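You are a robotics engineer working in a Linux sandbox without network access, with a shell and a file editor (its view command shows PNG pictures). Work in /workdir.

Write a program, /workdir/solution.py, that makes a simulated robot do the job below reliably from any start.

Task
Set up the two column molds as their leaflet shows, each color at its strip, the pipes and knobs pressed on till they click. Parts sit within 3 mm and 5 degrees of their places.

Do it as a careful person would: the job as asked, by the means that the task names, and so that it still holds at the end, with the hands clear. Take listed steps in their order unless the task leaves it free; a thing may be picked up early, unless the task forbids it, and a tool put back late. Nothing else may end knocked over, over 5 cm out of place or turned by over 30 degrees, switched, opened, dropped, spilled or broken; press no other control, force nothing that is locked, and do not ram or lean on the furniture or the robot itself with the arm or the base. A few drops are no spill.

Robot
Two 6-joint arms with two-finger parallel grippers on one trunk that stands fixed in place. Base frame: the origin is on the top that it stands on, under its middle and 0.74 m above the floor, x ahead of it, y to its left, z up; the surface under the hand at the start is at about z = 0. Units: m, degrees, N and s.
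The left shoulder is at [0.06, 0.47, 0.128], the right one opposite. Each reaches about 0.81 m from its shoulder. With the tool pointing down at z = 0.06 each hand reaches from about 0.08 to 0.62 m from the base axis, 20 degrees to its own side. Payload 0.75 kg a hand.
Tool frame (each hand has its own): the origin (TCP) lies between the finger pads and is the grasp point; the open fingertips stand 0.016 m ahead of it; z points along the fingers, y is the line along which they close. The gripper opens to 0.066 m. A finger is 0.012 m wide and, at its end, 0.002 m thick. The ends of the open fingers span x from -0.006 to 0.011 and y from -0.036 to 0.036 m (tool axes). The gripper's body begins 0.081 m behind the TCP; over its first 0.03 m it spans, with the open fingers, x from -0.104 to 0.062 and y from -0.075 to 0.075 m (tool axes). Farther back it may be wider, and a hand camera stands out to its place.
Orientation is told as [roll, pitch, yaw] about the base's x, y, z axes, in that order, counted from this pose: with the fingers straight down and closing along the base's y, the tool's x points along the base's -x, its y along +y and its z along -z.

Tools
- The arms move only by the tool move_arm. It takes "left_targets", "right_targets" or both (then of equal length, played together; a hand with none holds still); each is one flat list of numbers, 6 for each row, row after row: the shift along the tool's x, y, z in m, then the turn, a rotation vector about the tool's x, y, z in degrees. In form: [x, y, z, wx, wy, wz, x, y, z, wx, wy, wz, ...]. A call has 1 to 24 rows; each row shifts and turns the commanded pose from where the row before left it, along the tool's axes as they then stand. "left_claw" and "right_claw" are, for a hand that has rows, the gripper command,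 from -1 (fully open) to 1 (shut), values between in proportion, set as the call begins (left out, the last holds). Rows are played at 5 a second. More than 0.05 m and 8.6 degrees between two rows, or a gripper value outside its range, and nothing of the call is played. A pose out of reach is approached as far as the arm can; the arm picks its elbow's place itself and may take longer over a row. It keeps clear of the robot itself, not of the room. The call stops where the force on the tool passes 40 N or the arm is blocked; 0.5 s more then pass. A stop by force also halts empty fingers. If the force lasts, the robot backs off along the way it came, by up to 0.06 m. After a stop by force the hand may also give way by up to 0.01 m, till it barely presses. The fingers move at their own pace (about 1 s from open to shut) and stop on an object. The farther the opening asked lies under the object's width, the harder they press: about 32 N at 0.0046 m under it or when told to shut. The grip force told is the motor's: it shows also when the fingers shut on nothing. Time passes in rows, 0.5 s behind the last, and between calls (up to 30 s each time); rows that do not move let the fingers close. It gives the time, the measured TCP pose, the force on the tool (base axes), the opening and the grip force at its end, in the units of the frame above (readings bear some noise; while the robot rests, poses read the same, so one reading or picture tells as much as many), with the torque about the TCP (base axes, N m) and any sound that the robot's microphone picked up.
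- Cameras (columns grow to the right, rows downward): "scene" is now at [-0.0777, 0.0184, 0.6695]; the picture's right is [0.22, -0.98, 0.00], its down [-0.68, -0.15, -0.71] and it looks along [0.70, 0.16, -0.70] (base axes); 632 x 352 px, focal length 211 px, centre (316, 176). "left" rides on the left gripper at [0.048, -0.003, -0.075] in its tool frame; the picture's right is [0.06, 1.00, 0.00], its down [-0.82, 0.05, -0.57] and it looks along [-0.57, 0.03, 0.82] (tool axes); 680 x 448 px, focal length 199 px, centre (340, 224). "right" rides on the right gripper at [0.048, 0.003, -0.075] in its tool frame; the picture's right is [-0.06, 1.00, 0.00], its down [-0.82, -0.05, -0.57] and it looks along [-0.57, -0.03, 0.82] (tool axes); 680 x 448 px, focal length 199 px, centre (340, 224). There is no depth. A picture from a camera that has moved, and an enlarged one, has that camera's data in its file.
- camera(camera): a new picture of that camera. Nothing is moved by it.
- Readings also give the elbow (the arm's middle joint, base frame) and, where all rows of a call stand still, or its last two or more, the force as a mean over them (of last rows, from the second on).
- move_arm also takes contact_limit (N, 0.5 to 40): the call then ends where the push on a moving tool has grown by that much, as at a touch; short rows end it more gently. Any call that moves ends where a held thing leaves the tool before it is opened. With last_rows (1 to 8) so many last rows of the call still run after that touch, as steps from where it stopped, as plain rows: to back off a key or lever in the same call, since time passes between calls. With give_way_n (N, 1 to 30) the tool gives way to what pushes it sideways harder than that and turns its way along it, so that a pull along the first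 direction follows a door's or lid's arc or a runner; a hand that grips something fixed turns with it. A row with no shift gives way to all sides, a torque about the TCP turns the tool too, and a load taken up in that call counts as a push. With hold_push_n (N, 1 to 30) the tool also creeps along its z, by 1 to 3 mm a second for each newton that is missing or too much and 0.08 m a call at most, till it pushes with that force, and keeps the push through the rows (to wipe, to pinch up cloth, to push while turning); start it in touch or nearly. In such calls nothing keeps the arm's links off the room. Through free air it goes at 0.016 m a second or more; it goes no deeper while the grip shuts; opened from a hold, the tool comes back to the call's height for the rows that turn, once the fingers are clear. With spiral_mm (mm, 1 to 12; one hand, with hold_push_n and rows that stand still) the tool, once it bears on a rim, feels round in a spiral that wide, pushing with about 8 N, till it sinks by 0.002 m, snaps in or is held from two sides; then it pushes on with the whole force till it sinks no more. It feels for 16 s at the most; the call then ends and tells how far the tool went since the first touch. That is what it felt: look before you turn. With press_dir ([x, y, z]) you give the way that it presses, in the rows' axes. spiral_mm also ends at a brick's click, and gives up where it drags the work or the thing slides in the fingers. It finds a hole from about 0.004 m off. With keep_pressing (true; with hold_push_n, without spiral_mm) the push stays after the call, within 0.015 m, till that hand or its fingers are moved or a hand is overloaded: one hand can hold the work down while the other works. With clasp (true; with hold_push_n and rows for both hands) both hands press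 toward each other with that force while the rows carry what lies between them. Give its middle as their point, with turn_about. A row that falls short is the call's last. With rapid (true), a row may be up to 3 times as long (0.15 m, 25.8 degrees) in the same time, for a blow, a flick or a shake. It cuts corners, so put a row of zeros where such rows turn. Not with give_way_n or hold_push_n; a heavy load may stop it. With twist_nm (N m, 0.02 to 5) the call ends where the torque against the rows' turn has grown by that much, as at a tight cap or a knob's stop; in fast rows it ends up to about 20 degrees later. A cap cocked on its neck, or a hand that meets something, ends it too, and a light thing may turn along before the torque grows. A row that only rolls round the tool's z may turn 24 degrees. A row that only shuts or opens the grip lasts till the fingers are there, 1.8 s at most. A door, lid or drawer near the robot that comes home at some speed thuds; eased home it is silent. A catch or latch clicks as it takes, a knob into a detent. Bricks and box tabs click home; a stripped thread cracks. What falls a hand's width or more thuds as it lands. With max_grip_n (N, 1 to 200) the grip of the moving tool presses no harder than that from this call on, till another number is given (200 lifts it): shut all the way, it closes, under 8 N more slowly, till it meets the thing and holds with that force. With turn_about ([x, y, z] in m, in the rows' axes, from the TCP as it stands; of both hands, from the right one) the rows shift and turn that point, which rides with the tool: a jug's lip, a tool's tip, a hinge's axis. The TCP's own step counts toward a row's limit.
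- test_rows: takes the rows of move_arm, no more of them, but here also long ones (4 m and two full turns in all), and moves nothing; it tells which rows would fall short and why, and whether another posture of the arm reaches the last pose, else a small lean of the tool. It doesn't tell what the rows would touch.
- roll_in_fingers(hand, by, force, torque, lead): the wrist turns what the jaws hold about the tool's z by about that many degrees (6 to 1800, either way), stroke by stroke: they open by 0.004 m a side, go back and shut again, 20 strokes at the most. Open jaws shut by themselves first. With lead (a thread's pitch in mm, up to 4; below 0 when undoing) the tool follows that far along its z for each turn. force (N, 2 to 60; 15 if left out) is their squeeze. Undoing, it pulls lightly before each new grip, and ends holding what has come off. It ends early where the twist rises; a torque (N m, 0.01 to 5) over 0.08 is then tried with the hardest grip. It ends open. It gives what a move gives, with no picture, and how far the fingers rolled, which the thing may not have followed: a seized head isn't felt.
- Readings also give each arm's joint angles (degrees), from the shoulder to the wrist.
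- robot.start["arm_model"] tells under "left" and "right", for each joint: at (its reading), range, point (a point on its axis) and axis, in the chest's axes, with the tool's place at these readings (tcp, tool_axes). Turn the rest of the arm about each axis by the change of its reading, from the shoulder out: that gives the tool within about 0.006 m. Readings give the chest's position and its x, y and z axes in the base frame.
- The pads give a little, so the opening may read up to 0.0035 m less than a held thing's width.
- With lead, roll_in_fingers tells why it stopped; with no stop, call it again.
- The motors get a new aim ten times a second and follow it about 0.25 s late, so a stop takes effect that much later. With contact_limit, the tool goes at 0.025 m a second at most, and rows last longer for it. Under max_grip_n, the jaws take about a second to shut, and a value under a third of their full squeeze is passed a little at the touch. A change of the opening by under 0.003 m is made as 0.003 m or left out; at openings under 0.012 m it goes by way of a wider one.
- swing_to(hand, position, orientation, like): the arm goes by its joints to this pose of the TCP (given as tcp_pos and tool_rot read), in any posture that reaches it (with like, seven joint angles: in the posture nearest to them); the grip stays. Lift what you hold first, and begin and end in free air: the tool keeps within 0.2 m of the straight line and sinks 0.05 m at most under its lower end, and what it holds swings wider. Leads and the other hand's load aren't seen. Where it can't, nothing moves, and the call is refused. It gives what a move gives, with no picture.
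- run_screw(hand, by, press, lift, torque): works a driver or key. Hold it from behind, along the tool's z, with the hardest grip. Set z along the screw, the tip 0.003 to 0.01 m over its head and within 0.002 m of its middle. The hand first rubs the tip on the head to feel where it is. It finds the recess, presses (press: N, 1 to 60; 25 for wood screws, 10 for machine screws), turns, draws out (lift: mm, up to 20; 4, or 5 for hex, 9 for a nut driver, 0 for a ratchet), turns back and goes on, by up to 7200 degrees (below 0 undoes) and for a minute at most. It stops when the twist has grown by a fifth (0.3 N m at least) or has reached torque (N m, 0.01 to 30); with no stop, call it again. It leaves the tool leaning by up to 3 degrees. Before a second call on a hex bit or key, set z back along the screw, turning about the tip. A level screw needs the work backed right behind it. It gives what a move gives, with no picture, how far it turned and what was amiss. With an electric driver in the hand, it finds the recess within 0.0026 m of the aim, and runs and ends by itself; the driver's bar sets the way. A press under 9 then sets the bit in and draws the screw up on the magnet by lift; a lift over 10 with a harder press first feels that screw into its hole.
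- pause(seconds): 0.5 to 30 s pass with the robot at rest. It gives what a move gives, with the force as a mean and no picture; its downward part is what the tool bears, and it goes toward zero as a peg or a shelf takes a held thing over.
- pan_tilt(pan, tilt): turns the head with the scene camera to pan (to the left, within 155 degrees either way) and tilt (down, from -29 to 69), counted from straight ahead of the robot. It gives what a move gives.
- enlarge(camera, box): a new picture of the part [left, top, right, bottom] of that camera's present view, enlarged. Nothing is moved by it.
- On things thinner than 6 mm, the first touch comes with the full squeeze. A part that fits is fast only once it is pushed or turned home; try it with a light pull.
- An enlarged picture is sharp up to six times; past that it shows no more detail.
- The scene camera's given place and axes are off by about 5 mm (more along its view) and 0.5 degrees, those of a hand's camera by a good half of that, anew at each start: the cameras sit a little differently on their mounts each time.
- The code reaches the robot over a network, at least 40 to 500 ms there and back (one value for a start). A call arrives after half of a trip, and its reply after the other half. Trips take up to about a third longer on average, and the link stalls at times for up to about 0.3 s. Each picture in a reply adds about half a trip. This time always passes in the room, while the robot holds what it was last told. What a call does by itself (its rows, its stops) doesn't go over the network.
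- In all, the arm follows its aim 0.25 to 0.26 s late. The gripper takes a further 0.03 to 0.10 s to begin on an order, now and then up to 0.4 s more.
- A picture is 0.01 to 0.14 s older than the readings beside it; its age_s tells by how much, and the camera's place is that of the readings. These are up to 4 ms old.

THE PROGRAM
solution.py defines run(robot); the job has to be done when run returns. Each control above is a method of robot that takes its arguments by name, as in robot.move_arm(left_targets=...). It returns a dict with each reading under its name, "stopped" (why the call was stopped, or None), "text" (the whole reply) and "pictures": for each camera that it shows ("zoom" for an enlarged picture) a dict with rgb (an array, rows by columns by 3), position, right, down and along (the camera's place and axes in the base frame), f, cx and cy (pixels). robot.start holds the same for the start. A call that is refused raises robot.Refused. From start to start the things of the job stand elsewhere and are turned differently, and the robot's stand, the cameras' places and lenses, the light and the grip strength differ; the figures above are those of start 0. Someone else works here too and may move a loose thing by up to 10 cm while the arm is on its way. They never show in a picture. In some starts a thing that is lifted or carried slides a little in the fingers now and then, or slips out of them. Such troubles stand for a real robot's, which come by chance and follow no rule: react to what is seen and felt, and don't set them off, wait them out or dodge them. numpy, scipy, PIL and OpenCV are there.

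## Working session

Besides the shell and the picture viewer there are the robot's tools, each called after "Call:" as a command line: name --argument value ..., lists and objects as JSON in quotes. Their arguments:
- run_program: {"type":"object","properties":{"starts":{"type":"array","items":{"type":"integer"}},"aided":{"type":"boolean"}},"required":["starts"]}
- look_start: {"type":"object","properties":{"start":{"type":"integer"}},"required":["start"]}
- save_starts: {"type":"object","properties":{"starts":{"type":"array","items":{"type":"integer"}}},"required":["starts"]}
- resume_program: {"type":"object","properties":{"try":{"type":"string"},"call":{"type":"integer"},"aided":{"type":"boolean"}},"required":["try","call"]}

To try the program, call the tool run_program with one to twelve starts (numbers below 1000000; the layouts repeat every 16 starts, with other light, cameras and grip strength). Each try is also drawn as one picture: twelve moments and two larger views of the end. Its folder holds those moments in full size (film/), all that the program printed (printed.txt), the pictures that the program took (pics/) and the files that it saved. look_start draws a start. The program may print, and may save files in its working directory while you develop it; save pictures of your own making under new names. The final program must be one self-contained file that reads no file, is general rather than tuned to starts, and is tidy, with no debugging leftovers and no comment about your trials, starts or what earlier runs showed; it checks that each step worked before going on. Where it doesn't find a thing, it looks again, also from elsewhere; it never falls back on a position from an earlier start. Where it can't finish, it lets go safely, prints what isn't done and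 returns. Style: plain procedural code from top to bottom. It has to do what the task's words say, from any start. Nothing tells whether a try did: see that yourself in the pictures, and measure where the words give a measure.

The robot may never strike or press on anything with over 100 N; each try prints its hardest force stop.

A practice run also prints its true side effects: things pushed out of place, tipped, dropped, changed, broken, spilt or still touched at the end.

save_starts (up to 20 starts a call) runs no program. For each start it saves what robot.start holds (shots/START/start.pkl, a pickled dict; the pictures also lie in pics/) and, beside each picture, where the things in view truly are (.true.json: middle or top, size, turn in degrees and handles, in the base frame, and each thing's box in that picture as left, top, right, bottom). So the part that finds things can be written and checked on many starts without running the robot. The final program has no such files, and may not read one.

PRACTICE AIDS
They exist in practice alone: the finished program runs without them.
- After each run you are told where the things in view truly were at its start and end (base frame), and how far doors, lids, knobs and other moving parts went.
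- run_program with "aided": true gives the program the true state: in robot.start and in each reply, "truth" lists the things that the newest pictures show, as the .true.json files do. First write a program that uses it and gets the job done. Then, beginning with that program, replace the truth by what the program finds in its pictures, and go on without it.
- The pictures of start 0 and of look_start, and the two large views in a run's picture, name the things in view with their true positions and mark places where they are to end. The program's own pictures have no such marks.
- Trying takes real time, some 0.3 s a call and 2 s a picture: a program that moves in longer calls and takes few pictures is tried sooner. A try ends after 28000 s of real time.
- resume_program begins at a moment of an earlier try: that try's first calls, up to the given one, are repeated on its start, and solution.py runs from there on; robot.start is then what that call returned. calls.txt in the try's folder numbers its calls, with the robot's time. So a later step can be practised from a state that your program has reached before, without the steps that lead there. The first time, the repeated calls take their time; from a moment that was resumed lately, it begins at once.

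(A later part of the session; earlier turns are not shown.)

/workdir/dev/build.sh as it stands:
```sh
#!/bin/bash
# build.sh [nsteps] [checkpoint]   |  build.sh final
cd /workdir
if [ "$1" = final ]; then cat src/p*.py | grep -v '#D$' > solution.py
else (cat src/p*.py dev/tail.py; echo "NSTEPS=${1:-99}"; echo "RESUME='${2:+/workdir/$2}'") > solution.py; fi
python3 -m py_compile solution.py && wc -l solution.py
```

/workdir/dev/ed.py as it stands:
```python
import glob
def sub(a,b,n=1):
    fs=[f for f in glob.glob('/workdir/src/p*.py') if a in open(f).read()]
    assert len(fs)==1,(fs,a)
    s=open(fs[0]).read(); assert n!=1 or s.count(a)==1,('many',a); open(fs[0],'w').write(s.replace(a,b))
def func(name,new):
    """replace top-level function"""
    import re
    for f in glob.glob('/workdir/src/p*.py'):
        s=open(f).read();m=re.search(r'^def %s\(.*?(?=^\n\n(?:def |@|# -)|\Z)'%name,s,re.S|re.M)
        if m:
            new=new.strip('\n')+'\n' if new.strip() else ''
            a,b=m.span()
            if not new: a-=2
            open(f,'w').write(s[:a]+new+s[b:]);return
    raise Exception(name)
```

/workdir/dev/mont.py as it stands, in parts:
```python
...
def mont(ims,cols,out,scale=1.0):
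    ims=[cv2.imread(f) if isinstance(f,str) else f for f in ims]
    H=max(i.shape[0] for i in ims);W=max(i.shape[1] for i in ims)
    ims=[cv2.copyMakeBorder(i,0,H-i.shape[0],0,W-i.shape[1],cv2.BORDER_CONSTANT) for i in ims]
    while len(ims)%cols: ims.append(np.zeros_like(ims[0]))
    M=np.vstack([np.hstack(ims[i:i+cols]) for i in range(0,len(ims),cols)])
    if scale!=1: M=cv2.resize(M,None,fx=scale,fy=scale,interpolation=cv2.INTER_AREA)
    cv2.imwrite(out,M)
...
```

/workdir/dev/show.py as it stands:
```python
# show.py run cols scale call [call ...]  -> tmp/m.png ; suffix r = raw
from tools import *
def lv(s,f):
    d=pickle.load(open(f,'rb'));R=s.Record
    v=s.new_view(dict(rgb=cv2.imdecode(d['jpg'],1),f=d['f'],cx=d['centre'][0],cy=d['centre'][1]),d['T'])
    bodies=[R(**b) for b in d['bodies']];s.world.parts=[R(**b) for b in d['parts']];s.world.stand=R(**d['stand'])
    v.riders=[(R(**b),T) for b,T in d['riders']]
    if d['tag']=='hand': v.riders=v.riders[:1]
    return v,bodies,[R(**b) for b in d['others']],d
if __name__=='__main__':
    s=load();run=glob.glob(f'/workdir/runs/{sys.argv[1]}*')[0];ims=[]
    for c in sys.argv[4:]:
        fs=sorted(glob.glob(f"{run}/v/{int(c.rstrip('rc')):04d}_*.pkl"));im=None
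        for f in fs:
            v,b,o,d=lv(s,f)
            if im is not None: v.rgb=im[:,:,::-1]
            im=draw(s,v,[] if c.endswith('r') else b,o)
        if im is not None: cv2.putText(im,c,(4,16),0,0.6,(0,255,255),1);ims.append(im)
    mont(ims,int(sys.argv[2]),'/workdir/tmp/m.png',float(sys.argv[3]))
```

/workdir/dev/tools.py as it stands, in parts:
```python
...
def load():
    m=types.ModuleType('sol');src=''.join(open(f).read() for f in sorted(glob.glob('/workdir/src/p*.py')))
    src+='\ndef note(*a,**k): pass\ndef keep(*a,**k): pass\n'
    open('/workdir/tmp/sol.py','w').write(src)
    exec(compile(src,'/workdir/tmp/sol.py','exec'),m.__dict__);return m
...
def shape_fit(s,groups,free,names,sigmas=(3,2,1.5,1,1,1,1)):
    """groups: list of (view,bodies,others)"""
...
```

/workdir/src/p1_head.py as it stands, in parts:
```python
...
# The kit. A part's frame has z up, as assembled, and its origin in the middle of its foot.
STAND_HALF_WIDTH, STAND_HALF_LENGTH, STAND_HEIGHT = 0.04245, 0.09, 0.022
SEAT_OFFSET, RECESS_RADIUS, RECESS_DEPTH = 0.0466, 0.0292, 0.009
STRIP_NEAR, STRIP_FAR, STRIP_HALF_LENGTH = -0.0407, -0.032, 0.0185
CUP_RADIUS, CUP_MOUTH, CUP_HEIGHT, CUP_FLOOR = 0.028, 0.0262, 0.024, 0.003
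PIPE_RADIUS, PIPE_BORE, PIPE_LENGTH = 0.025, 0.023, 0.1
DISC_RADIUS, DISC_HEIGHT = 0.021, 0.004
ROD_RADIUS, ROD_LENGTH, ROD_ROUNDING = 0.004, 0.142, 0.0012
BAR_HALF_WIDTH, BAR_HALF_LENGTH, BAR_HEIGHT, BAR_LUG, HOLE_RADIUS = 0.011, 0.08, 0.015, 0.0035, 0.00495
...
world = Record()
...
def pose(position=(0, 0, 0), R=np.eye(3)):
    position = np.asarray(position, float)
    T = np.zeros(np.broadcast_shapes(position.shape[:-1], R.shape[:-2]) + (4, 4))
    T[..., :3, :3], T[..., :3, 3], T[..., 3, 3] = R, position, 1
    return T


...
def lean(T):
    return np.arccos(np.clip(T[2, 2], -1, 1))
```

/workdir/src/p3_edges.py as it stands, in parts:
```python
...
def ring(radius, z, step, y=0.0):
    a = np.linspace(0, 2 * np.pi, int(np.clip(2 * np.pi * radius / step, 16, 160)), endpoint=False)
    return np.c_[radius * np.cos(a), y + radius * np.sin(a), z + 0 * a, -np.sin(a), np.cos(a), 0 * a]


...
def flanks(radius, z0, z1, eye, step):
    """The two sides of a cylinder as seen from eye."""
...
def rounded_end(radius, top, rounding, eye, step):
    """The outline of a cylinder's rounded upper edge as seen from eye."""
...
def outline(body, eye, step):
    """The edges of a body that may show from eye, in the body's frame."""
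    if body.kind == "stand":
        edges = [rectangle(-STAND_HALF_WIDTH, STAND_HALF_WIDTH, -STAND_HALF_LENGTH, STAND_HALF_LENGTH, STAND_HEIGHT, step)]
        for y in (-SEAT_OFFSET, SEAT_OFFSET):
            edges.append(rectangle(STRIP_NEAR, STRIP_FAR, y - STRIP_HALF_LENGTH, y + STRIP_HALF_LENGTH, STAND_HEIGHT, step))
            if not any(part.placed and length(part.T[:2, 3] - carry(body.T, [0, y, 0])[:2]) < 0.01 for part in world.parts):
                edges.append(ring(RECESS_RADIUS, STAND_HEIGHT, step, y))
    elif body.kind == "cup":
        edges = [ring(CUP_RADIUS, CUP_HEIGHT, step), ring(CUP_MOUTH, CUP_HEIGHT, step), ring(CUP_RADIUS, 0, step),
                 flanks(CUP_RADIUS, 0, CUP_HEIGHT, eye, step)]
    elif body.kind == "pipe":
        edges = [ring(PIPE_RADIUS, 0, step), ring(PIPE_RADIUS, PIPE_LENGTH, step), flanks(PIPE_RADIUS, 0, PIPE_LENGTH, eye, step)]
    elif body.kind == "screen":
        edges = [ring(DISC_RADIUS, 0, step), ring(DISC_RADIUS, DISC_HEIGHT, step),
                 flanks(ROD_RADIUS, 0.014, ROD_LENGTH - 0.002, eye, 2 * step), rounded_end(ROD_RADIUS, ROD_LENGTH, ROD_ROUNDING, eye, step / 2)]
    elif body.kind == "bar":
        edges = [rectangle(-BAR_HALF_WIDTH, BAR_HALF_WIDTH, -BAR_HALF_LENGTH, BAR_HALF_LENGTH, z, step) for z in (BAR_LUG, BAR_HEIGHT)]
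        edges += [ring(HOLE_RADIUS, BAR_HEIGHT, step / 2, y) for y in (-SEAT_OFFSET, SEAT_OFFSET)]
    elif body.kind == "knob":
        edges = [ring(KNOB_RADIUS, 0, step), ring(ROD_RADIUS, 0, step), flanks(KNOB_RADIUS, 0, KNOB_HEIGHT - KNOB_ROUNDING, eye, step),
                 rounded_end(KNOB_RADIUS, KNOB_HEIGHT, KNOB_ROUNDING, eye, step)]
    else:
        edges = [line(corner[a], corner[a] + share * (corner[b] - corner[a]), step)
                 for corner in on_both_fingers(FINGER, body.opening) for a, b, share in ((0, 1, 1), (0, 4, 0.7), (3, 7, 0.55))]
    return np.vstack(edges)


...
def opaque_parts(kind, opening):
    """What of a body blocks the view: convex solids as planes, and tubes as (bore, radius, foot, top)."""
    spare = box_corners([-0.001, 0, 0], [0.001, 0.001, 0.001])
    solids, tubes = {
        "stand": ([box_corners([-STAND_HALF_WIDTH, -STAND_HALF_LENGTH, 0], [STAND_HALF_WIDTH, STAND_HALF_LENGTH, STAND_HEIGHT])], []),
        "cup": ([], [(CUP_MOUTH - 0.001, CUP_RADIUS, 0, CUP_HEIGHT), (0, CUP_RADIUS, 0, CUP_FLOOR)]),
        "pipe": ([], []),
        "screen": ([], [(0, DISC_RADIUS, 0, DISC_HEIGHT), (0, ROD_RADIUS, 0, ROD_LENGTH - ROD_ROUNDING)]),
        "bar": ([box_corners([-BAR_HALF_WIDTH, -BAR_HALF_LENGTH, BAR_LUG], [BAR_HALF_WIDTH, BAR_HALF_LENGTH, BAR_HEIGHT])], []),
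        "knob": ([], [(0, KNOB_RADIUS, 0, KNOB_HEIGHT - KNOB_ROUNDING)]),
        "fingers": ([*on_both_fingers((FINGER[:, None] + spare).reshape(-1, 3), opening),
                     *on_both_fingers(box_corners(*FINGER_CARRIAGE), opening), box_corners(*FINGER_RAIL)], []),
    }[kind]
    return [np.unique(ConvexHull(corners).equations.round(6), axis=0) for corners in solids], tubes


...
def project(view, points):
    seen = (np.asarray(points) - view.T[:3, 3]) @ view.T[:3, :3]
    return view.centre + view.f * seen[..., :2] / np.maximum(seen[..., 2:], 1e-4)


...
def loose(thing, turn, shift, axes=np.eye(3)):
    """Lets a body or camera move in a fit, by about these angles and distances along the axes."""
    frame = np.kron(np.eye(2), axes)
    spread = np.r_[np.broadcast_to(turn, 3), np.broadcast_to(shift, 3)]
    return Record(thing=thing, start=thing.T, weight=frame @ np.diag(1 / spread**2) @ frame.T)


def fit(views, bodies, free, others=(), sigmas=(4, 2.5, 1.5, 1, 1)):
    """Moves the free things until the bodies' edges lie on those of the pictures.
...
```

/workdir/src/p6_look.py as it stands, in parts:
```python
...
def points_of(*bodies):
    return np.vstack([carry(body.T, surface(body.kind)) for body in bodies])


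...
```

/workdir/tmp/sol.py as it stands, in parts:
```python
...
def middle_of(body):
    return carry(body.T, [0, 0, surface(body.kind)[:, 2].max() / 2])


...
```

```bash
cd /workdir && cut -c1-200 runs/011_start5/log.txt
```

```text
0 lens right [-0.6 0.0 1.2 -0.5 -1.9 -1.0] 1.00
1 lens left [0.8 -0.1 -1.4 1.8 -0.8 -4.4] 1.00
7 search stand None [0.373 0.106 -0.002] 0.337 0.98 0.98 189.94
8 stand [0.376 0.106 -0.000] 0.98 [0.006 0.001 -0.001 -0.000 -0.005 -0.008] {'pink': np.float64(0.0466), 'blue': np.float64(-0.0466)}
9 search screen pink [0.276 0.155 0.071] 0.026 0.88 0.88 51.50
10 search screen blue [0.189 0.134 0.013] 97.00 0.543 0.543 11.41
11 search screen blue [0.192 0.144 0.013] 97.00 0.360 0.496 -4.12
12 search screen blue [0.193 0.144 0.013] 97.01 0.462 0.584 5.55
13 search screen blue [0.133 0.118 0.071] 0.050 0.390 0.390 -1.15
14 search screen blue [0.218 -0.035 0.071] 0.001 0.085 0.137 -36.27
15 search knob pink [0.276 0.073 0.010] 0.005 1.00 1.00 19.50
15 search knob pink [0.275 0.073 0.010] 180.00 0.70 0.70 14.01
15 search knob pink [0.276 0.073 0.011] 90.00 0.594 0.594 8.95
16 search knob blue [0.208 -0.030 0.010] 0.007 0.96 0.96 19.17
16 search knob blue [0.207 -0.030 0.010] 180.00 0.73 0.73 15.45
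16 search knob blue [0.208 -0.031 0.011] 90.00 0.508 0.508 5.01
17 search bar tan [0.483 0.113 0.008] 0.029 0.89 0.89 90.78
17 search bar tan [0.484 0.111 0.012] 89.97 0.605 0.605 38.68
17 search bar tan [0.487 0.113 0.008] 179.96 0.82 0.82 64.80
18 search pipe grey [0.472 0.338 0.026] 90.01 0.86 0.86 67.11
19 search pipe grey [0.389 -0.076 0.025] 89.96 0.84 0.84 67.26
20 search cup grey [0.346 0.256 0.012] 0.034 0.76 0.76 51.53
20 search cup grey [0.346 0.256 0.012] 180.00 0.80 0.80 38.54
21 search cup grey [0.271 -0.122 0.012] 0.018 0.514 0.514 17.61
21 search cup grey [0.261 -0.120 0.028] 90.00 0.457 0.457 9.24
21 search cup grey [0.271 -0.122 0.013] 179.97 0.93 0.93 55.57
21 ==== STEP (cup blue) clock 6.30 real 18
24 follow [0.000 -0.000 0.000 -0.000 0.000 -0.000] 0.99
24 plan cup blue left 0.00 1.40 True
31 play [0.216 0.496 0.400 0.080 0.180 0.080] [0.212 -0.029 -0.097 -0.234 -0.230 0.246]
32 sight [-0.2 0.2 3.0] [7.6 4.3 1.4] ((stand 182 0.92))
33 sight [-0.040 0.132 0.101] [1.1 0.2 0.1] ((stand 566 1.00))
33 calibrated left 1 [-1.8 0.2 -0.4 -0.1 0.0 1.4 0.0 -0.0 0.0] [1.7 -0.9 0.4] [-0.021 0.003 -0.020] [-0.013 -0.005 -0.007] 0.197
36 sight [-1.3 -0.5 -1.3] [-3.4 4.4 2.1] ((stand 152 0.97))
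37 sight [0.038 -0.095 -0.086] [-0.1 0.6 -1.3] ((stand 588 0.99))
37 calibrated left 2 [-0.3 0.2 0.2 -0.7 -0.8 3.1 -0.0 -0.1 0.0] [6.9 5.4 2.3] [0.027 0.064 -0.007] [-0.184 -0.225 -0.030] 0.348
39 sight [-0.9 0.2 -0.3] [-0.36 0.90 -0.32] ((stand 161 0.96))
40 sight [0.351 0.147 -0.091] [1.4 -2.3 0.5] ((stand 542 0.99))
40 calibrated left 3 [-0.1 0.4 -0.0 -0.4 -0.5 3.0 -0.2 -0.3 0.0] [7.8 6.0 1.4] [-0.247 0.017 -0.039] [0.269 -0.051 0.102] 0.464
42 sight [0.093 -0.003 0.069] [0.2 -1.1 0.7] ((stand 564 0.99))
42 calibrated left 4 [-0.2 0.4 0.1 -0.5 -0.5 3.0 -0.2 -0.3 0.0] [7.9 5.4 1.6] [-0.225 0.015 -0.062] [0.164 0.105 0.009] 0.470
44 sight [-0.096 -0.078 -0.073] [-1.5 -1.1 -0.7] ((stand 604 0.99))
44 calibrated left 5 [-0.1 0.4 0.0 -0.5 -0.5 3.1 -0.1 -0.4 0.0] [7.8 5.7 1.4] [-0.187 0.007 -0.037] [0.551 -0.093 0.078] 0.519
46 sight [-0.045 0.412 -0.114] [1.8 1.3 -0.6] ((stand 498 0.99))
46 calibrated left 6 [-0.0 0.5 0.0 -0.5 -0.5 3.2 -0.2 -0.4 0.0] [8.5 6.1 1.3] [-0.192 -0.055 -0.018] [0.77 -0.24 -0.16] 0.579
49 look cup [-0.0 0.0 -4.3] [-0.4 -0.6 2.7] 0.698 0.698 268
51 look cup [-0.1 -0.2 1.6] [0.072 -0.038 0.531] 0.90 0.91 252
51   steer [-0.5 -0.8 2.0] [1.2 1.1] 4.18
52   steer [-0.11 -0.62 0.13] [-0.499 -0.411] 3.31
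54 look cup [-0.065 -0.080 0.307] [-0.353 0.053 -0.020] 0.626 0.95 236
54   steer [-0.46 -0.63 0.27] [-0.269 0.303] 3.50
55 gripped 0.055 [-0.026 -0.224 -0.272] [1.2 0.1 3.5]
57 in hand cup [-0.349 0.193 0.000] [-1.1 0.1 1.2] 0.72 234 0.055
59 sight [0.100 0.089 0.046] [0.3 -2.0 -1.3] ((stand 229 0.98))
59 in hand cup [-1.4 0.8 0.0] [-0.002 0.143 -0.009] 0.75 234 0.055
60   steer [-0.80 -0.52 -0.11] [-0.5 -1.9] 3.10
61   steer [-0.507 -0.392 0.080] [0.32 -0.81] 2.58
62 sight [0.074 -0.012 -0.025] [-0.320 -0.052 0.079] ((stand 260 0.98))
62 in hand cup [-0.075 0.105 0.000] [0.055 -0.005 0.029] 0.76 234 0.055
62   steer [-0.71 -0.40 0.11] [0.7 -0.9] 2.59
63   steer [-0.69 -0.14 0.10] [1.5 0.5] 4.33
64   steer [-0.63 -0.20 0.20] [0.333 -0.298] 4.39
65 entry cup 0 0.247 [-0.397 -0.451] [-3.2 4.3 -0.2]
66   steer [-0.490 -0.105 0.142] [0.153 -0.148] 2.52
67 sight [-0.037 0.065 -0.031] [0.421 0.327 0.246] ((stand 256 0.97))
67 in hand cup [-0.039 -0.017 0.001] [-0.040 0.016 0.071] 0.74 234 0.055
67   steer [-0.481 -0.140 0.173] [-0.143 -0.387] 2.68
68 entry cup 1 -0.73 [0.257 -0.167] [-3.3 4.7 -0.6]
69   steer [-0.485 -0.136 0.162] [-0.500 -0.300] 3.08
70 sight [-0.008 0.054 -0.008] [0.147 0.031 -0.217] ((stand 254 0.97))
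70 in hand cup [-0.173 -0.109 0.003] [-0.063 0.089 0.098] 0.71 234 0.055
70   steer [-0.491 0.033 0.168] [-0.68 -0.27] 2.74
71   steer [-0.439 -0.028 -0.112] [-0.70 -0.29] 4.64
72   steer [-0.265 0.132 -0.265] [0.58 0.80] 4.61
73   steer [-0.042 -0.033 -0.121] [0.45 0.73] 4.67
74   steer [-0.044 -0.071 -0.060] [-0.597 -0.237] 4.83
75 entry cup 2 -2.00 [-0.3 1.9] [-1.8 -0.2 1.4]
76   steer [-0.62 -0.49 -0.13] [0.9 -3.2] 3.87
77   steer [-0.357 -0.205 0.108] [-0.3 -1.1] 5.91
78   steer [-0.220 -0.167 0.213] [-0.05 0.77] 7.73
79   steer [-0.295 -0.261 -0.047] [0.292 0.237] 7.51
80   steer [-0.296 -0.301 -0.141] [-0.166 -0.158] 7.32
81 sight [0.035 -0.032 0.038] [-0.276 -0.103 0.052] ((stand 243 0.97))
81 in hand cup [0.192 0.154 -0.004] [0.099 -0.121 -0.176] 0.72 234 0.055
81   steer [-0.325 -0.529 -0.175] [0.201 -0.172] 7.55
82   steer [-0.326 -0.526 -0.176] [0.190 -0.239] 7.40
83 entry cup 3 3.14 [-0.3 1.1] [-1.8 1.0 0.1]
84   press 4 [0.510 0.497 0.099] [-0.7 1.1 3.8] [0.3 -2.2 2.0] False
85   press 6 [0.291 0.293 0.140] [-0.75 0.83 -0.43] [2.2 -3.9 1.6] False
89 sight [-0.006 0.018 -0.009] [0.09 -0.23 0.62] ((stand 340 0.99) (cup 192 0.93))
89 placed cup blue [-1.0 1.1 1.9] 0.140 0.93
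93 follow [0.000 -0.000 0.000 0.000 -0.000 -0.000] 0.99
93 END clock 123.20 real 98
```

```bash
cd /workdir && python3 - <<'E'
import sys;sys.path.insert(0,'dev')
from show import *
s=load()
for f in sorted(glob.glob('runs/011*/v/*')):
    d=pickle.load(open(f,'rb'))
    if int(f.split('/')[-1][:4])>50 and d['tag']!='sight':
        t=d['truth']
        print(f[-16:],[x for x in (t if isinstance(t,list) else t.get('things',t)) if 'cup' in str(x.get('name',x)) or 'stand' in str(x.get('name',x))])
E
python3 dev/show.py 011 2 1.15 54r 54 62r 62 89r 89
```

```text
/v/0051_look.pkl [{'name': 'pipe end cup', 'centre': [0.335, 0.248, 0.012], 'size': [0.056, 0.056, 0.024], 'yaw': -157.0, 'tilt': 0, 'foot_top_z': [0.0, 0.024]}, {'name': 'pipe end cup', 'centre': [0.26, -0.125, 0.012], 'size': [0.056, 0.056, 0.024], 'yaw': -130.0, 'tilt': 0, 'foot_top_z': [0.0, 0.024]}, {'name': 'column mold stand', 'centre': [0.365, 0.1, 0.011], 'size': [0.18, 0.086, 0.022], 'yaw': -90.0, 'tilt': 0, 'foot_top_z': [0.0, 0.022]}]
/v/0054_look.pkl [{'name': 'pipe end cup', 'centre': [0.335, 0.248, 0.012], 'size': [0.056, 0.056, 0.024], 'yaw': -157.0, 'tilt': 0, 'foot_top_z': [0.0, 0.024]}, {'name': 'pipe end cup', 'centre': [0.26, -0.125, 0.012], 'size': [0.056, 0.056, 0.024], 'yaw': -130.0, 'tilt': 0, 'foot_top_z': [0.0, 0.024]}, {'name': 'column mold stand', 'centre': [0.365, 0.1, 0.011], 'size': [0.18, 0.086, 0.022], 'yaw': -90.0, 'tilt': 0, 'foot_top_z': [0.0, 0.022]}]
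/v/0057_hand.pkl [{'name': 'pipe end cup', 'centre': [0.335, 0.248, 0.071], 'size': [0.056, 0.056, 0.024], 'yaw': -157.0, 'tilt': 0, 'foot_top_z': [0.059, 0.083]}, {'name': 'pipe end cup', 'centre': [0.26, -0.125, 0.012], 'size': [0.056, 0.056, 0.024], 'yaw': -130.0, 'tilt': 0, 'foot_top_z': [0.0, 0.024]}, {'name': 'column mold stand', 'centre': [0.365, 0.1, 0.011], 'size': [0.18, 0.086, 0.022], 'yaw': -90.0, 'tilt': 0, 'foot_top_z': [0.0, 0.022]}]
/v/0059_hand.pkl [{'name': 'pipe end cup', 'centre': [0.365, 0.052, 0.06], 'size': [0.056, 0.056, 0.024], 'yaw': -166.0, 'tilt': 0, 'foot_top_z': [0.048, 0.072]}, {'name': 'pipe end cup', 'centre': [0.26, -0.125, 0.012], 'size': [0.056, 0.056, 0.024], 'yaw': -130.0, 'tilt': 0, 'foot_top_z': [0.0, 0.024]}, {'name': 'column mold stand', 'centre': [0.365, 0.1, 0.011], 'size': [0.18, 0.086, 0.022], 'yaw': -90.0, 'tilt': 0, 'foot_top_z': [0.0, 0.022]}]
/v/0062_hand.pkl [{'name': 'pipe end cup', 'centre': [0.365, 0.055, 0.038], 'size': [0.056, 0.056, 0.024], 'yaw': -166.0, 'tilt': 2, 'foot_top_z': [0.024, 0.051]}, {'name': 'pipe end cup', 'centre': [0.26, -0.125, 0.012], 'size': [0.056, 0.056, 0.024], 'yaw': -130.0, 'tilt': 0, 'foot_top_z': [0.0, 0.024]}, {'name': 'column mold stand', 'centre': [0.365, 0.1, 0.011], 'size': [0.18, 0.086, 0.022], 'yaw': -90.0, 'tilt': 0, 'foot_top_z': [0.0, 0.022]}]
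/v/0067_hand.pkl [{'name': 'pipe end cup', 'centre': [0.366, 0.054, 0.038], 'size': [0.056, 0.056, 0.024], 'yaw': -166.0, 'tilt': 2, 'foot_top_z': [0.025, 0.051]}, {'name': 'pipe end cup', 'centre': [0.26, -0.125, 0.012], 'size': [0.056, 0.056, 0.024], 'yaw': -130.0, 'tilt': 0, 'foot_top_z': [0.0, 0.024]}, {'name': 'column mold stand', 'centre': [0.365, 0.1, 0.011], 'size': [0.18, 0.086, 0.022], 'yaw': -90.0, 'tilt': 0, 'foot_top_z': [0.0, 0.022]}]
/v/0070_hand.pkl [{'name': 'pipe end cup', 'centre': [0.366, 0.054, 0.038], 'size': [0.056, 0.056, 0.024], 'yaw': -166.0, 'tilt': 2, 'foot_top_z': [0.025, 0.051]}, {'name': 'pipe end cup', 'centre': [0.26, -0.125, 0.012], 'size': [0.056, 0.056, 0.024], 'yaw': -130.0, 'tilt': 0, 'foot_top_z': [0.0, 0.024]}, {'name': 'column mold stand', 'centre': [0.365, 0.1, 0.011], 'size': [0.18, 0.086, 0.022], 'yaw': -90.0, 'tilt': 0, 'foot_top_z': [0.0, 0.022]}]
/v/0081_hand.pkl [{'name': 'pipe end cup', 'centre': [0.366, 0.053, 0.042], 'size': [0.056, 0.056, 0.024], 'yaw': -166.0, 'tilt': 3, 'foot_top_z': [0.029, 0.056]}, {'name': 'pipe end cup', 'centre': [0.26, -0.125, 0.012], 'size': [0.056, 0.056, 0.024], 'yaw': -130.0, 'tilt': 0, 'foot_top_z': [0.0, 0.024]}, {'name': 'column mold stand', 'centre': [0.365, 0.1, 0.011], 'size': [0.18, 0.086, 0.022], 'yaw': -90.0, 'tilt': 0, 'foot_top_z': [0.0, 0.022]}]
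093_overview.pkl [{'name': 'pipe end cup', 'centre': [0.364, 0.055, 0.024], 'size': [0.056, 0.056, 0.024], 'yaw': -166.0, 'tilt': 0, 'foot_top_z': [0.012, 0.036]}, {'name': 'pipe end cup', 'centre': [0.26, -0.125, 0.012], 'size': [0.056, 0.056, 0.024], 'yaw': -130.0, 'tilt': 0, 'foot_top_z': [0.0, 0.024]}]
```

View /workdir/tmp/m.png

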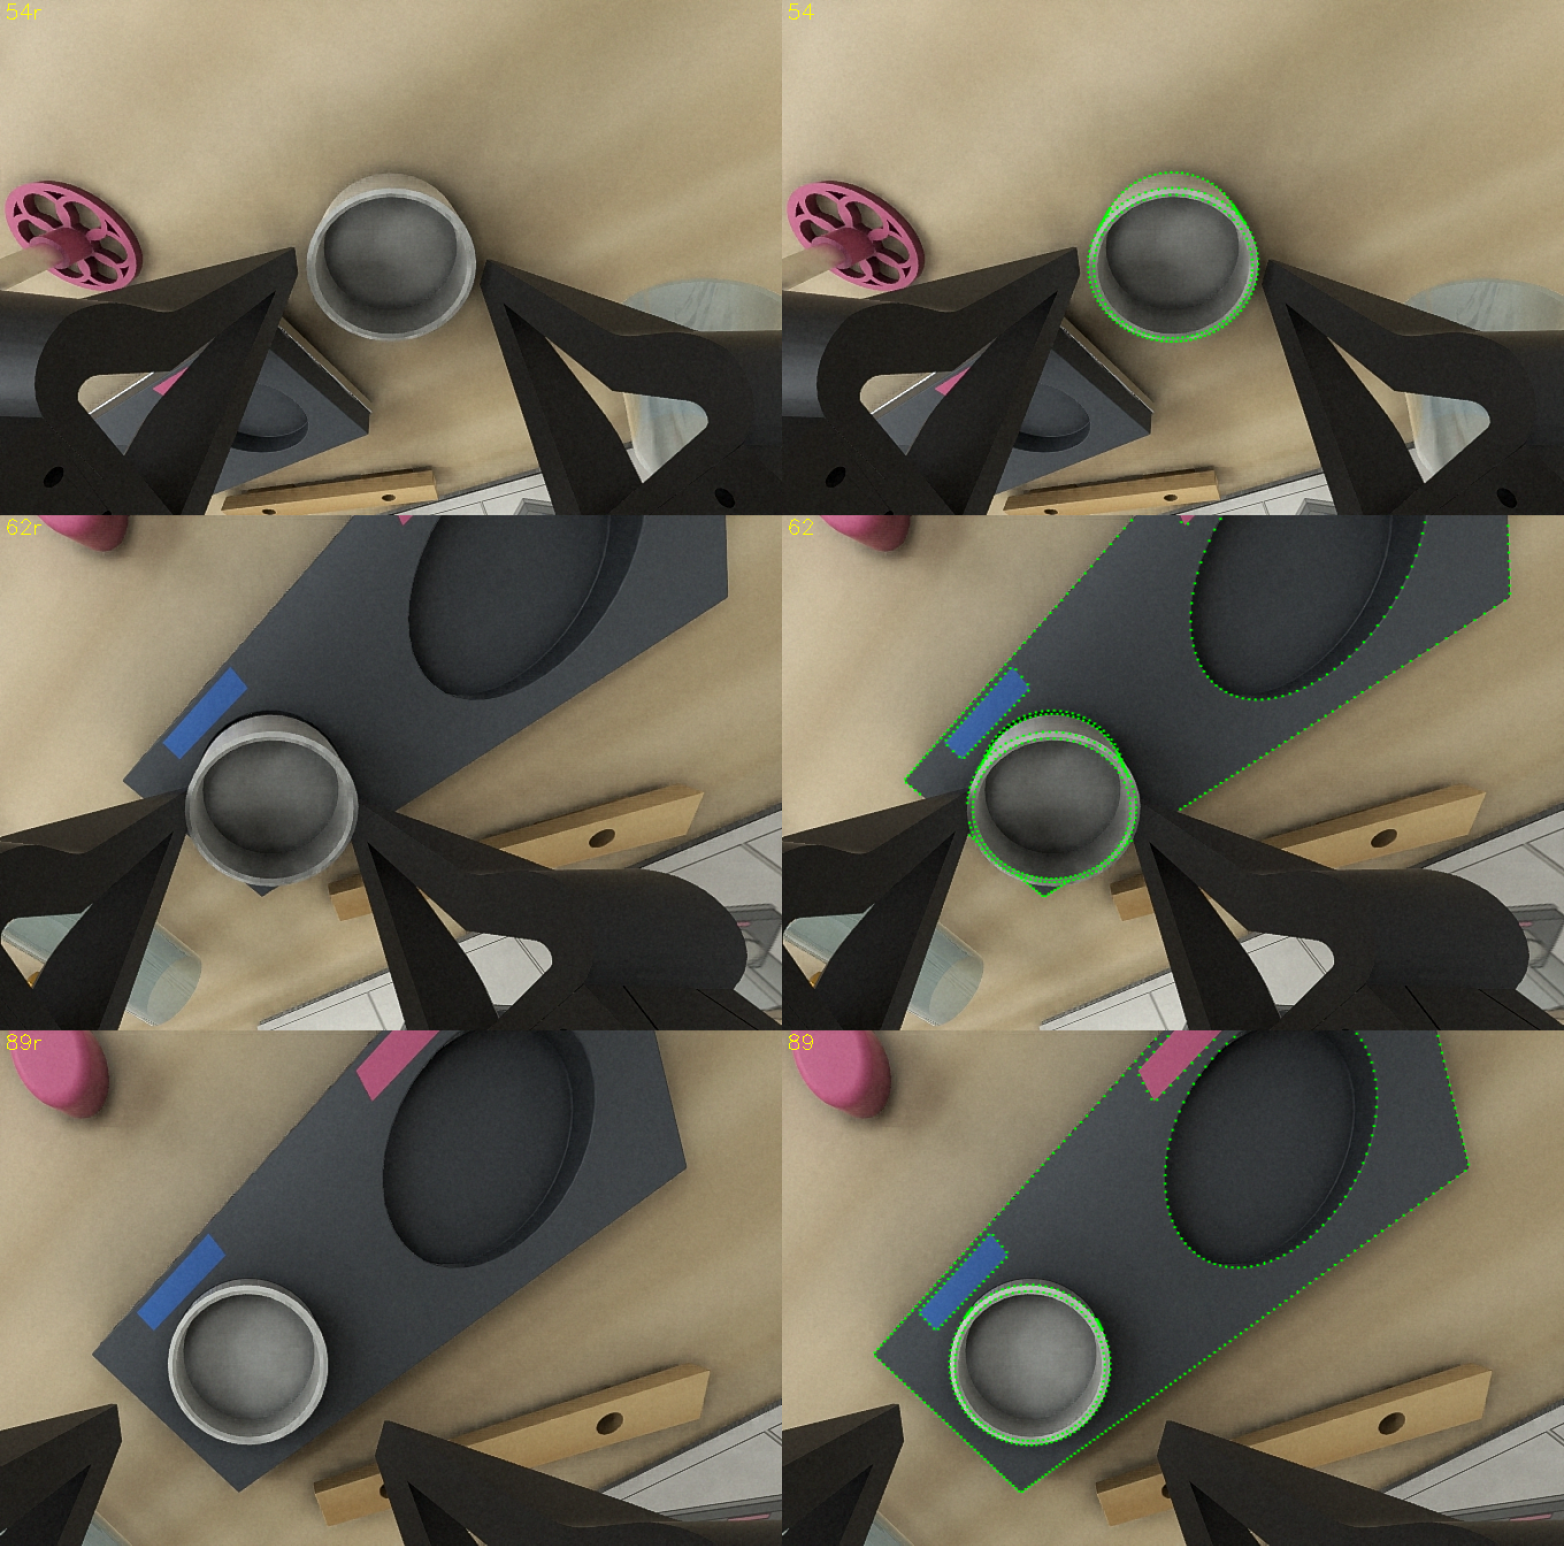

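```bash
cd /workdir && python3 - <<'E'
import sys;sys.path.insert(0,'dev')
from show import *
s=load()
ims=[]
for c in (51,54,57,89):
    f=sorted(glob.glob(f'runs/011*/v/{c:04d}_*'))[0]
    v,b,o,d=lv(s,f)
    cup=[x for x in b if x.kind=='cup'][0]
    uv=s.project(v,s.points_of(cup));a=(uv.min(0)-10).astype(int);e=(uv.max(0)+10).astype(int)
    im=v.rgb[a[1]:e[1],a[0]:e[0],::-1]
    ims.append(cv2.resize(im,(700,700),interpolation=cv2.INTER_CUBIC))
mont(ims,2,'tmp/m.png',1)
E
```

```text
(no output)
```

View /workdir/tmp/m.png

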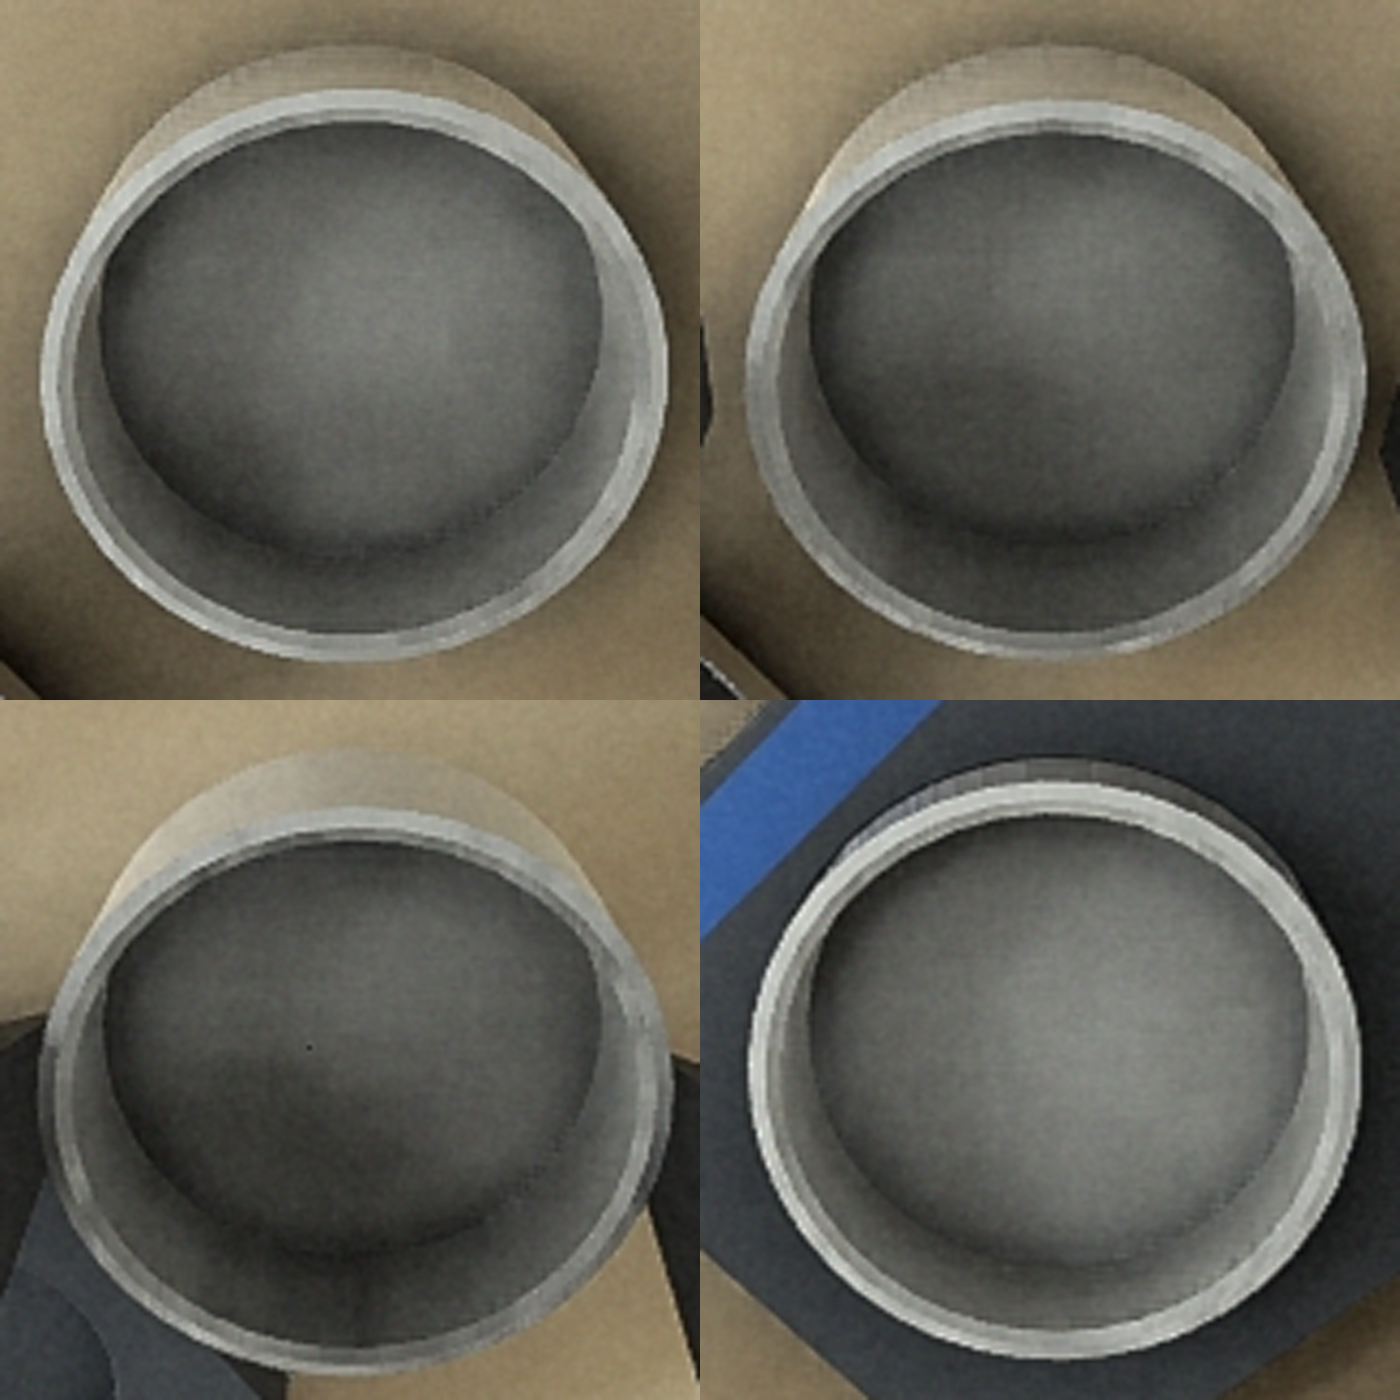

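```bash
cd /workdir && python3 - <<'E'
import sys;sys.path.insert(0,'dev')
from ed import *
sub('CUP_RADIUS, CUP_MOUTH, CUP_HEIGHT, CUP_FLOOR = 0.028, 0.0262, 0.024, 0.003','CUP_RADIUS, CUP_BORE, CUP_HEIGHT, CUP_CHAMFER, CUP_FLOOR = 0.028, 0.0253, 0.024, 0.0012, 0.003')
sub('ring(CUP_MOUTH, CUP_HEIGHT, step)','ring(CUP_BORE, CUP_HEIGHT - CUP_CHAMFER, step)')
sub('[(CUP_MOUTH - 0.001, CUP_RADIUS, 0, CUP_HEIGHT), (0, CUP_RADIUS, 0, CUP_FLOOR)]','[(CUP_BORE, CUP_RADIUS, 0, CUP_HEIGHT - CUP_CHAMFER / 2), (0, CUP_RADIUS, 0, CUP_FLOOR)]')
from show import *
s=load();D=s.DEG
G=[];F=[]
for c in (20,49,51,54,89):
    f=sorted(glob.glob(f'runs/011*/v/{c:04d}_*'))[0]
    v,b,o,d=lv(s,f)
    cup=[x for x in b if x.kind=='cup'][0]
    cup.T=s.pose(cup.T[:3,3]);G.append((v,[cup],o+[x for x in b if x is not cup]));F.append(s.loose(cup,0.1*D,0.003))
shape_fit(s,G,F,['CUP_BORE','CUP_CHAMFER','CUP_HEIGHT'])
for f in F: print(f.thing.T[:3,3]*1000,s.lean(f.thing.T)/D)
for c in (57,59,62,67,70,81):
    f=sorted(glob.glob(f'runs/011*/v/{c:04d}_hand*'))[0]
    v,b,o,d=lv(s,f);cup=b[0]
    s.fit([v],b,[s.loose(cup,4*D,0.003)])
    print(c,(cup.T[:3,3]-s.world.stand.T[:3,3])*1000,cup.T[:2,2]/D,cup.support, d['truth'][0]['tilt'], (s.middle_of(cup)-s.world.stand.T[:3,3])*1000,(np.array(d['truth'][0]['centre'])-[.365,.1,0])*1000)
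E
```

```text
med 0.12 {'CUP_BORE': 25.25, 'CUP_CHAMFER': 1.21, 'CUP_HEIGHT': 22.61}
[341.48  253.199   7.646] 0.02703233849696517
[345.379 255.151   4.591] 0.05268884719014714
[345.638 255.008   4.641] 0.030495064748730327
[345.281 255.058   4.56 ] 0.017795062041190475
[375.563  60.072  15.961] 0.01226096410897566
57 [-31.401 149.525  62.402] [-0.065 -0.024] 0.9779005524861878 0 [-31.414 149.52   73.708] [-30. 148.  71.]
59 [ -0.015 -48.065  51.405] [0.47  0.003] 0.9728260869565217 0 [  0.078 -48.064  62.71 ] [  0. -48.  60.]
62 [ -0.714 -45.706  28.875] [1.276 1.399] 0.9456521739130435 2 [ -0.462 -45.43   40.175] [  0. -45.  38.]
67 [  0.05  -46.222  29.034] [1.091 1.651] 0.9456521739130435 2 [  0.265 -45.896  40.334] [  1. -46.  38.]
70 [  0.496 -46.365  29.178] [1.093 1.704] 0.9619565217391305 2 [  0.712 -46.028  40.477] [  1. -46.  38.]
81 [  0.311 -47.139  33.844] [1.05  2.377] 0.9619565217391305 3 [  0.518 -46.67   45.138] [  1. -47.  42.]
```

```bash
cd /workdir && python3 - <<'E'
import sys;sys.path.insert(0,'dev')
from ed import *
sub('= 0.04245, 0.09, 0.022','= 0.042, 0.089, 0.022')
sub('= 0.0466, 0.0292, 0.009','= 0.046, 0.0289, 0.01')
sub('-0.0407, -0.032, 0.0185','-0.0403, -0.0316, 0.0183')
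from show import *
s=load();D=s.DEG
G=[];F=[];qs=[]
for c in (33,37,40,42,44,46):
    f=sorted(glob.glob(f'runs/011*/v/{c:04d}_*'))[0]
    v,b,o,d=lv(s,f);qs.append(d['arms']['left']['q'])
    G.append((v,b,o));F.append(s.loose(v,1*D,0.005))
shape_fit(s,G,F,['STAND_HALF_WIDTH','SEAT_OFFSET','RECESS_RADIUS','STRIP_NEAR','STRIP_FAR','STRIP_HALF_LENGTH'])
f=sorted(glob.glob(f'runs/011*/v/0089_*'))[0]
v,b,o,d=lv(s,f);cup=b[1];cup.T=s.pose(cup.T[:3,3])
s.fit([v],b,[s.loose(v,1*D,0.005),s.loose(cup,0.1*D,0.003)])
print((cup.T[:3,3]-b[0].T[:3,3])*1000,cup.support)
E
python3 dev/show.py 011 2 1.15 33r 37r 40r 44r
```

```text
med 0.184 {'STAND_HALF_WIDTH': 42.06, 'SEAT_OFFSET': 46.09, 'RECESS_RADIUS': 28.91, 'STRIP_NEAR': -40.16, 'STRIP_FAR': -31.76, 'STRIP_HALF_LENGTH': 18.23}
[ -0.609 -45.474  12.745] 0.9732620320855615
```

View /workdir/tmp/m.png

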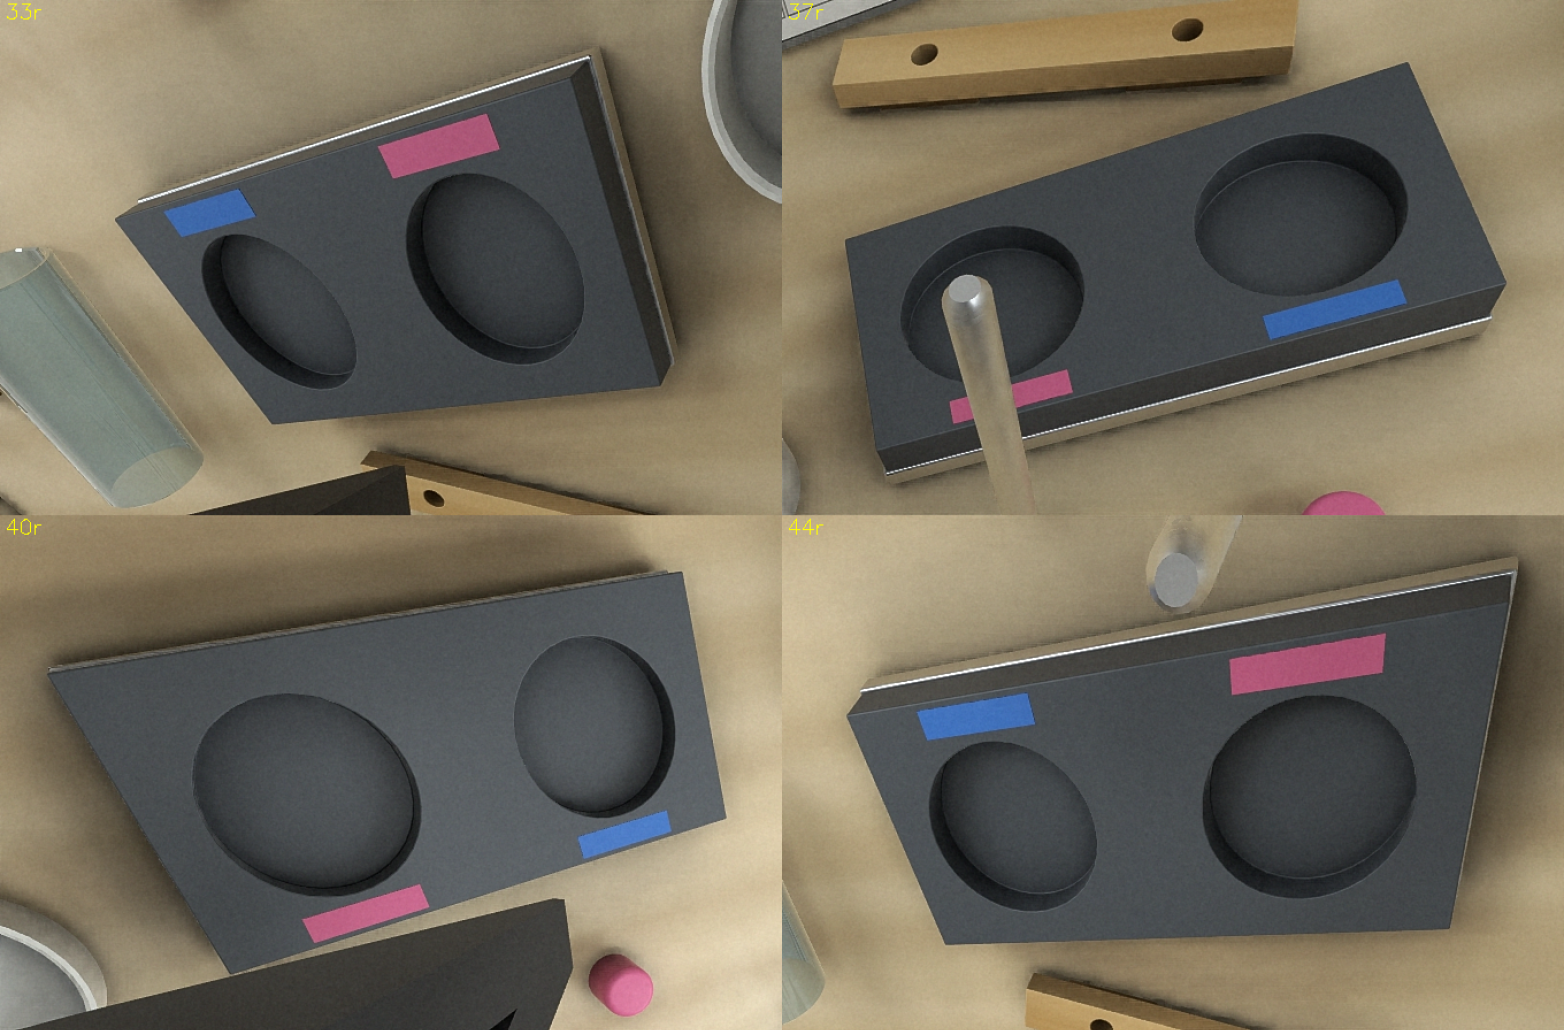

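```bash
cd /workdir && python3 - <<'E'
import sys;sys.path.insert(0,'dev')
from ed import *
sub('-0.0403, -0.0316, 0.0183','-0.0402, -0.0318, 0.0182')
sub('ROD_RADIUS, ROD_LENGTH, ROD_ROUNDING = 0.004, 0.142, 0.0012','ROD_RADIUS, ROD_LENGTH, ROD_TIP_RADIUS, ROD_TAPER = 0.004, 0.142, 0.0025, 0.002')
sub('flanks(ROD_RADIUS, 0.014, ROD_LENGTH - 0.002, eye, 2 * step), rounded_end(ROD_RADIUS, ROD_LENGTH, ROD_ROUNDING, eye, step / 2)]','flanks(ROD_RADIUS, 0.014, ROD_LENGTH - ROD_TAPER, eye, 2 * step), ring(ROD_TIP_RADIUS, ROD_LENGTH, step / 2)]')
sub('ROD_LENGTH - ROD_ROUNDING)])','ROD_LENGTH - ROD_TAPER)])')
E
dev/build.sh 4
```

```text
1532 solution.py
```

Call:
run_program --starts '[5]' --aided true

```text
start 5: the program ran to its end; ended at 206 s after 166 calls; force stops 0; side effects: column foot1 is still touched; picture: runs/012_start5/film.png
truly, at the start (base frame, m): pipe end cup middle [0.335, 0.248, 0.012], turned -157.0 degrees; pink flower screen middle [0.266, 0.149, 0.071], turned -15.0 degrees; pipe end cup middle [0.26, -0.125, 0.012], turned -130.0 degrees; blue star screen middle [0.125, 0.113, 0.071], turned 162.0 degrees; wooden guide bar middle [0.471, 0.107, 0.008], turned 71.0 degrees; clear mold pipe middle [0.46, 0.33, 0.025], turned 178.0 degrees; pink pull knob middle [0.266, 0.068, 0.01], turned -2.0 degrees; clear mold pipe middle [0.377, -0.08, 0.025], turned -8.0 degrees; blue pull knob middle [0.199, -0.034, 0.01], turned 166.0 degrees; column mold stand middle [0.365, 0.1, 0.011], turned -90.0 degrees; heart block middle [0.375, -0.2, 0.014], turned -93.0 degrees; letter n block middle [0.305, -0.2, 0.014], turned -94.0 degrees; letter o block middle [0.375, -0.255, 0.014], turned -87.0 degrees; letter p block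 middle [0.305, -0.255, 0.014], turned -85.0 degrees; column mold leaflet middle [0.629, 0.1, 0.133], turned -90.0 degrees; red clamp nut middle [0.27, -0.35, 0.007], turned 0.0 degrees
truly, at the end (base frame, m): pipe end cup middle [0.365, 0.055, 0.024], turned -157.0 degrees; pink flower screen middle [0.266, 0.149, 0.071], turned -15.0 degrees; pipe end cup middle [0.366, 0.145, 0.039], turned 111.0 degrees; blue star screen middle [0.125, 0.113, 0.071], turned 162.0 degrees; wooden guide bar middle [0.471, 0.107, 0.008], turned 71.0 degrees; clear mold pipe middle [0.46, 0.33, 0.025], turned 178.0 degrees; pink pull knob middle [0.266, 0.068, 0.01], turned -2.0 degrees; clear mold pipe middle [0.377, -0.08, 0.025], turned -8.0 degrees; blue pull knob middle [0.199, -0.034, 0.01], turned 166.0 degrees; column mold stand middle [0.365, 0.1, 0.011], turned -90.0 degrees; column mold leaflet middle [0.629, 0.1, 0.133], turned -90.0 degrees; embosser bed middle [0.365, -0.39, 0.022], turned -90.0 degrees; heart block middle [0.375, -0.2, 0.014], turned -93.0 degrees; letter n block middle [0.305, -0.2, 0.014], turned -94.0 degrees; clamp frame middle [0.47, -0.39, 0.005], turned -90.0 degrees; red clamp nut middle [0.27, -0.43, 0.007], turned 0.0 degrees
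EXC Trouble("it doesn't go in")
```

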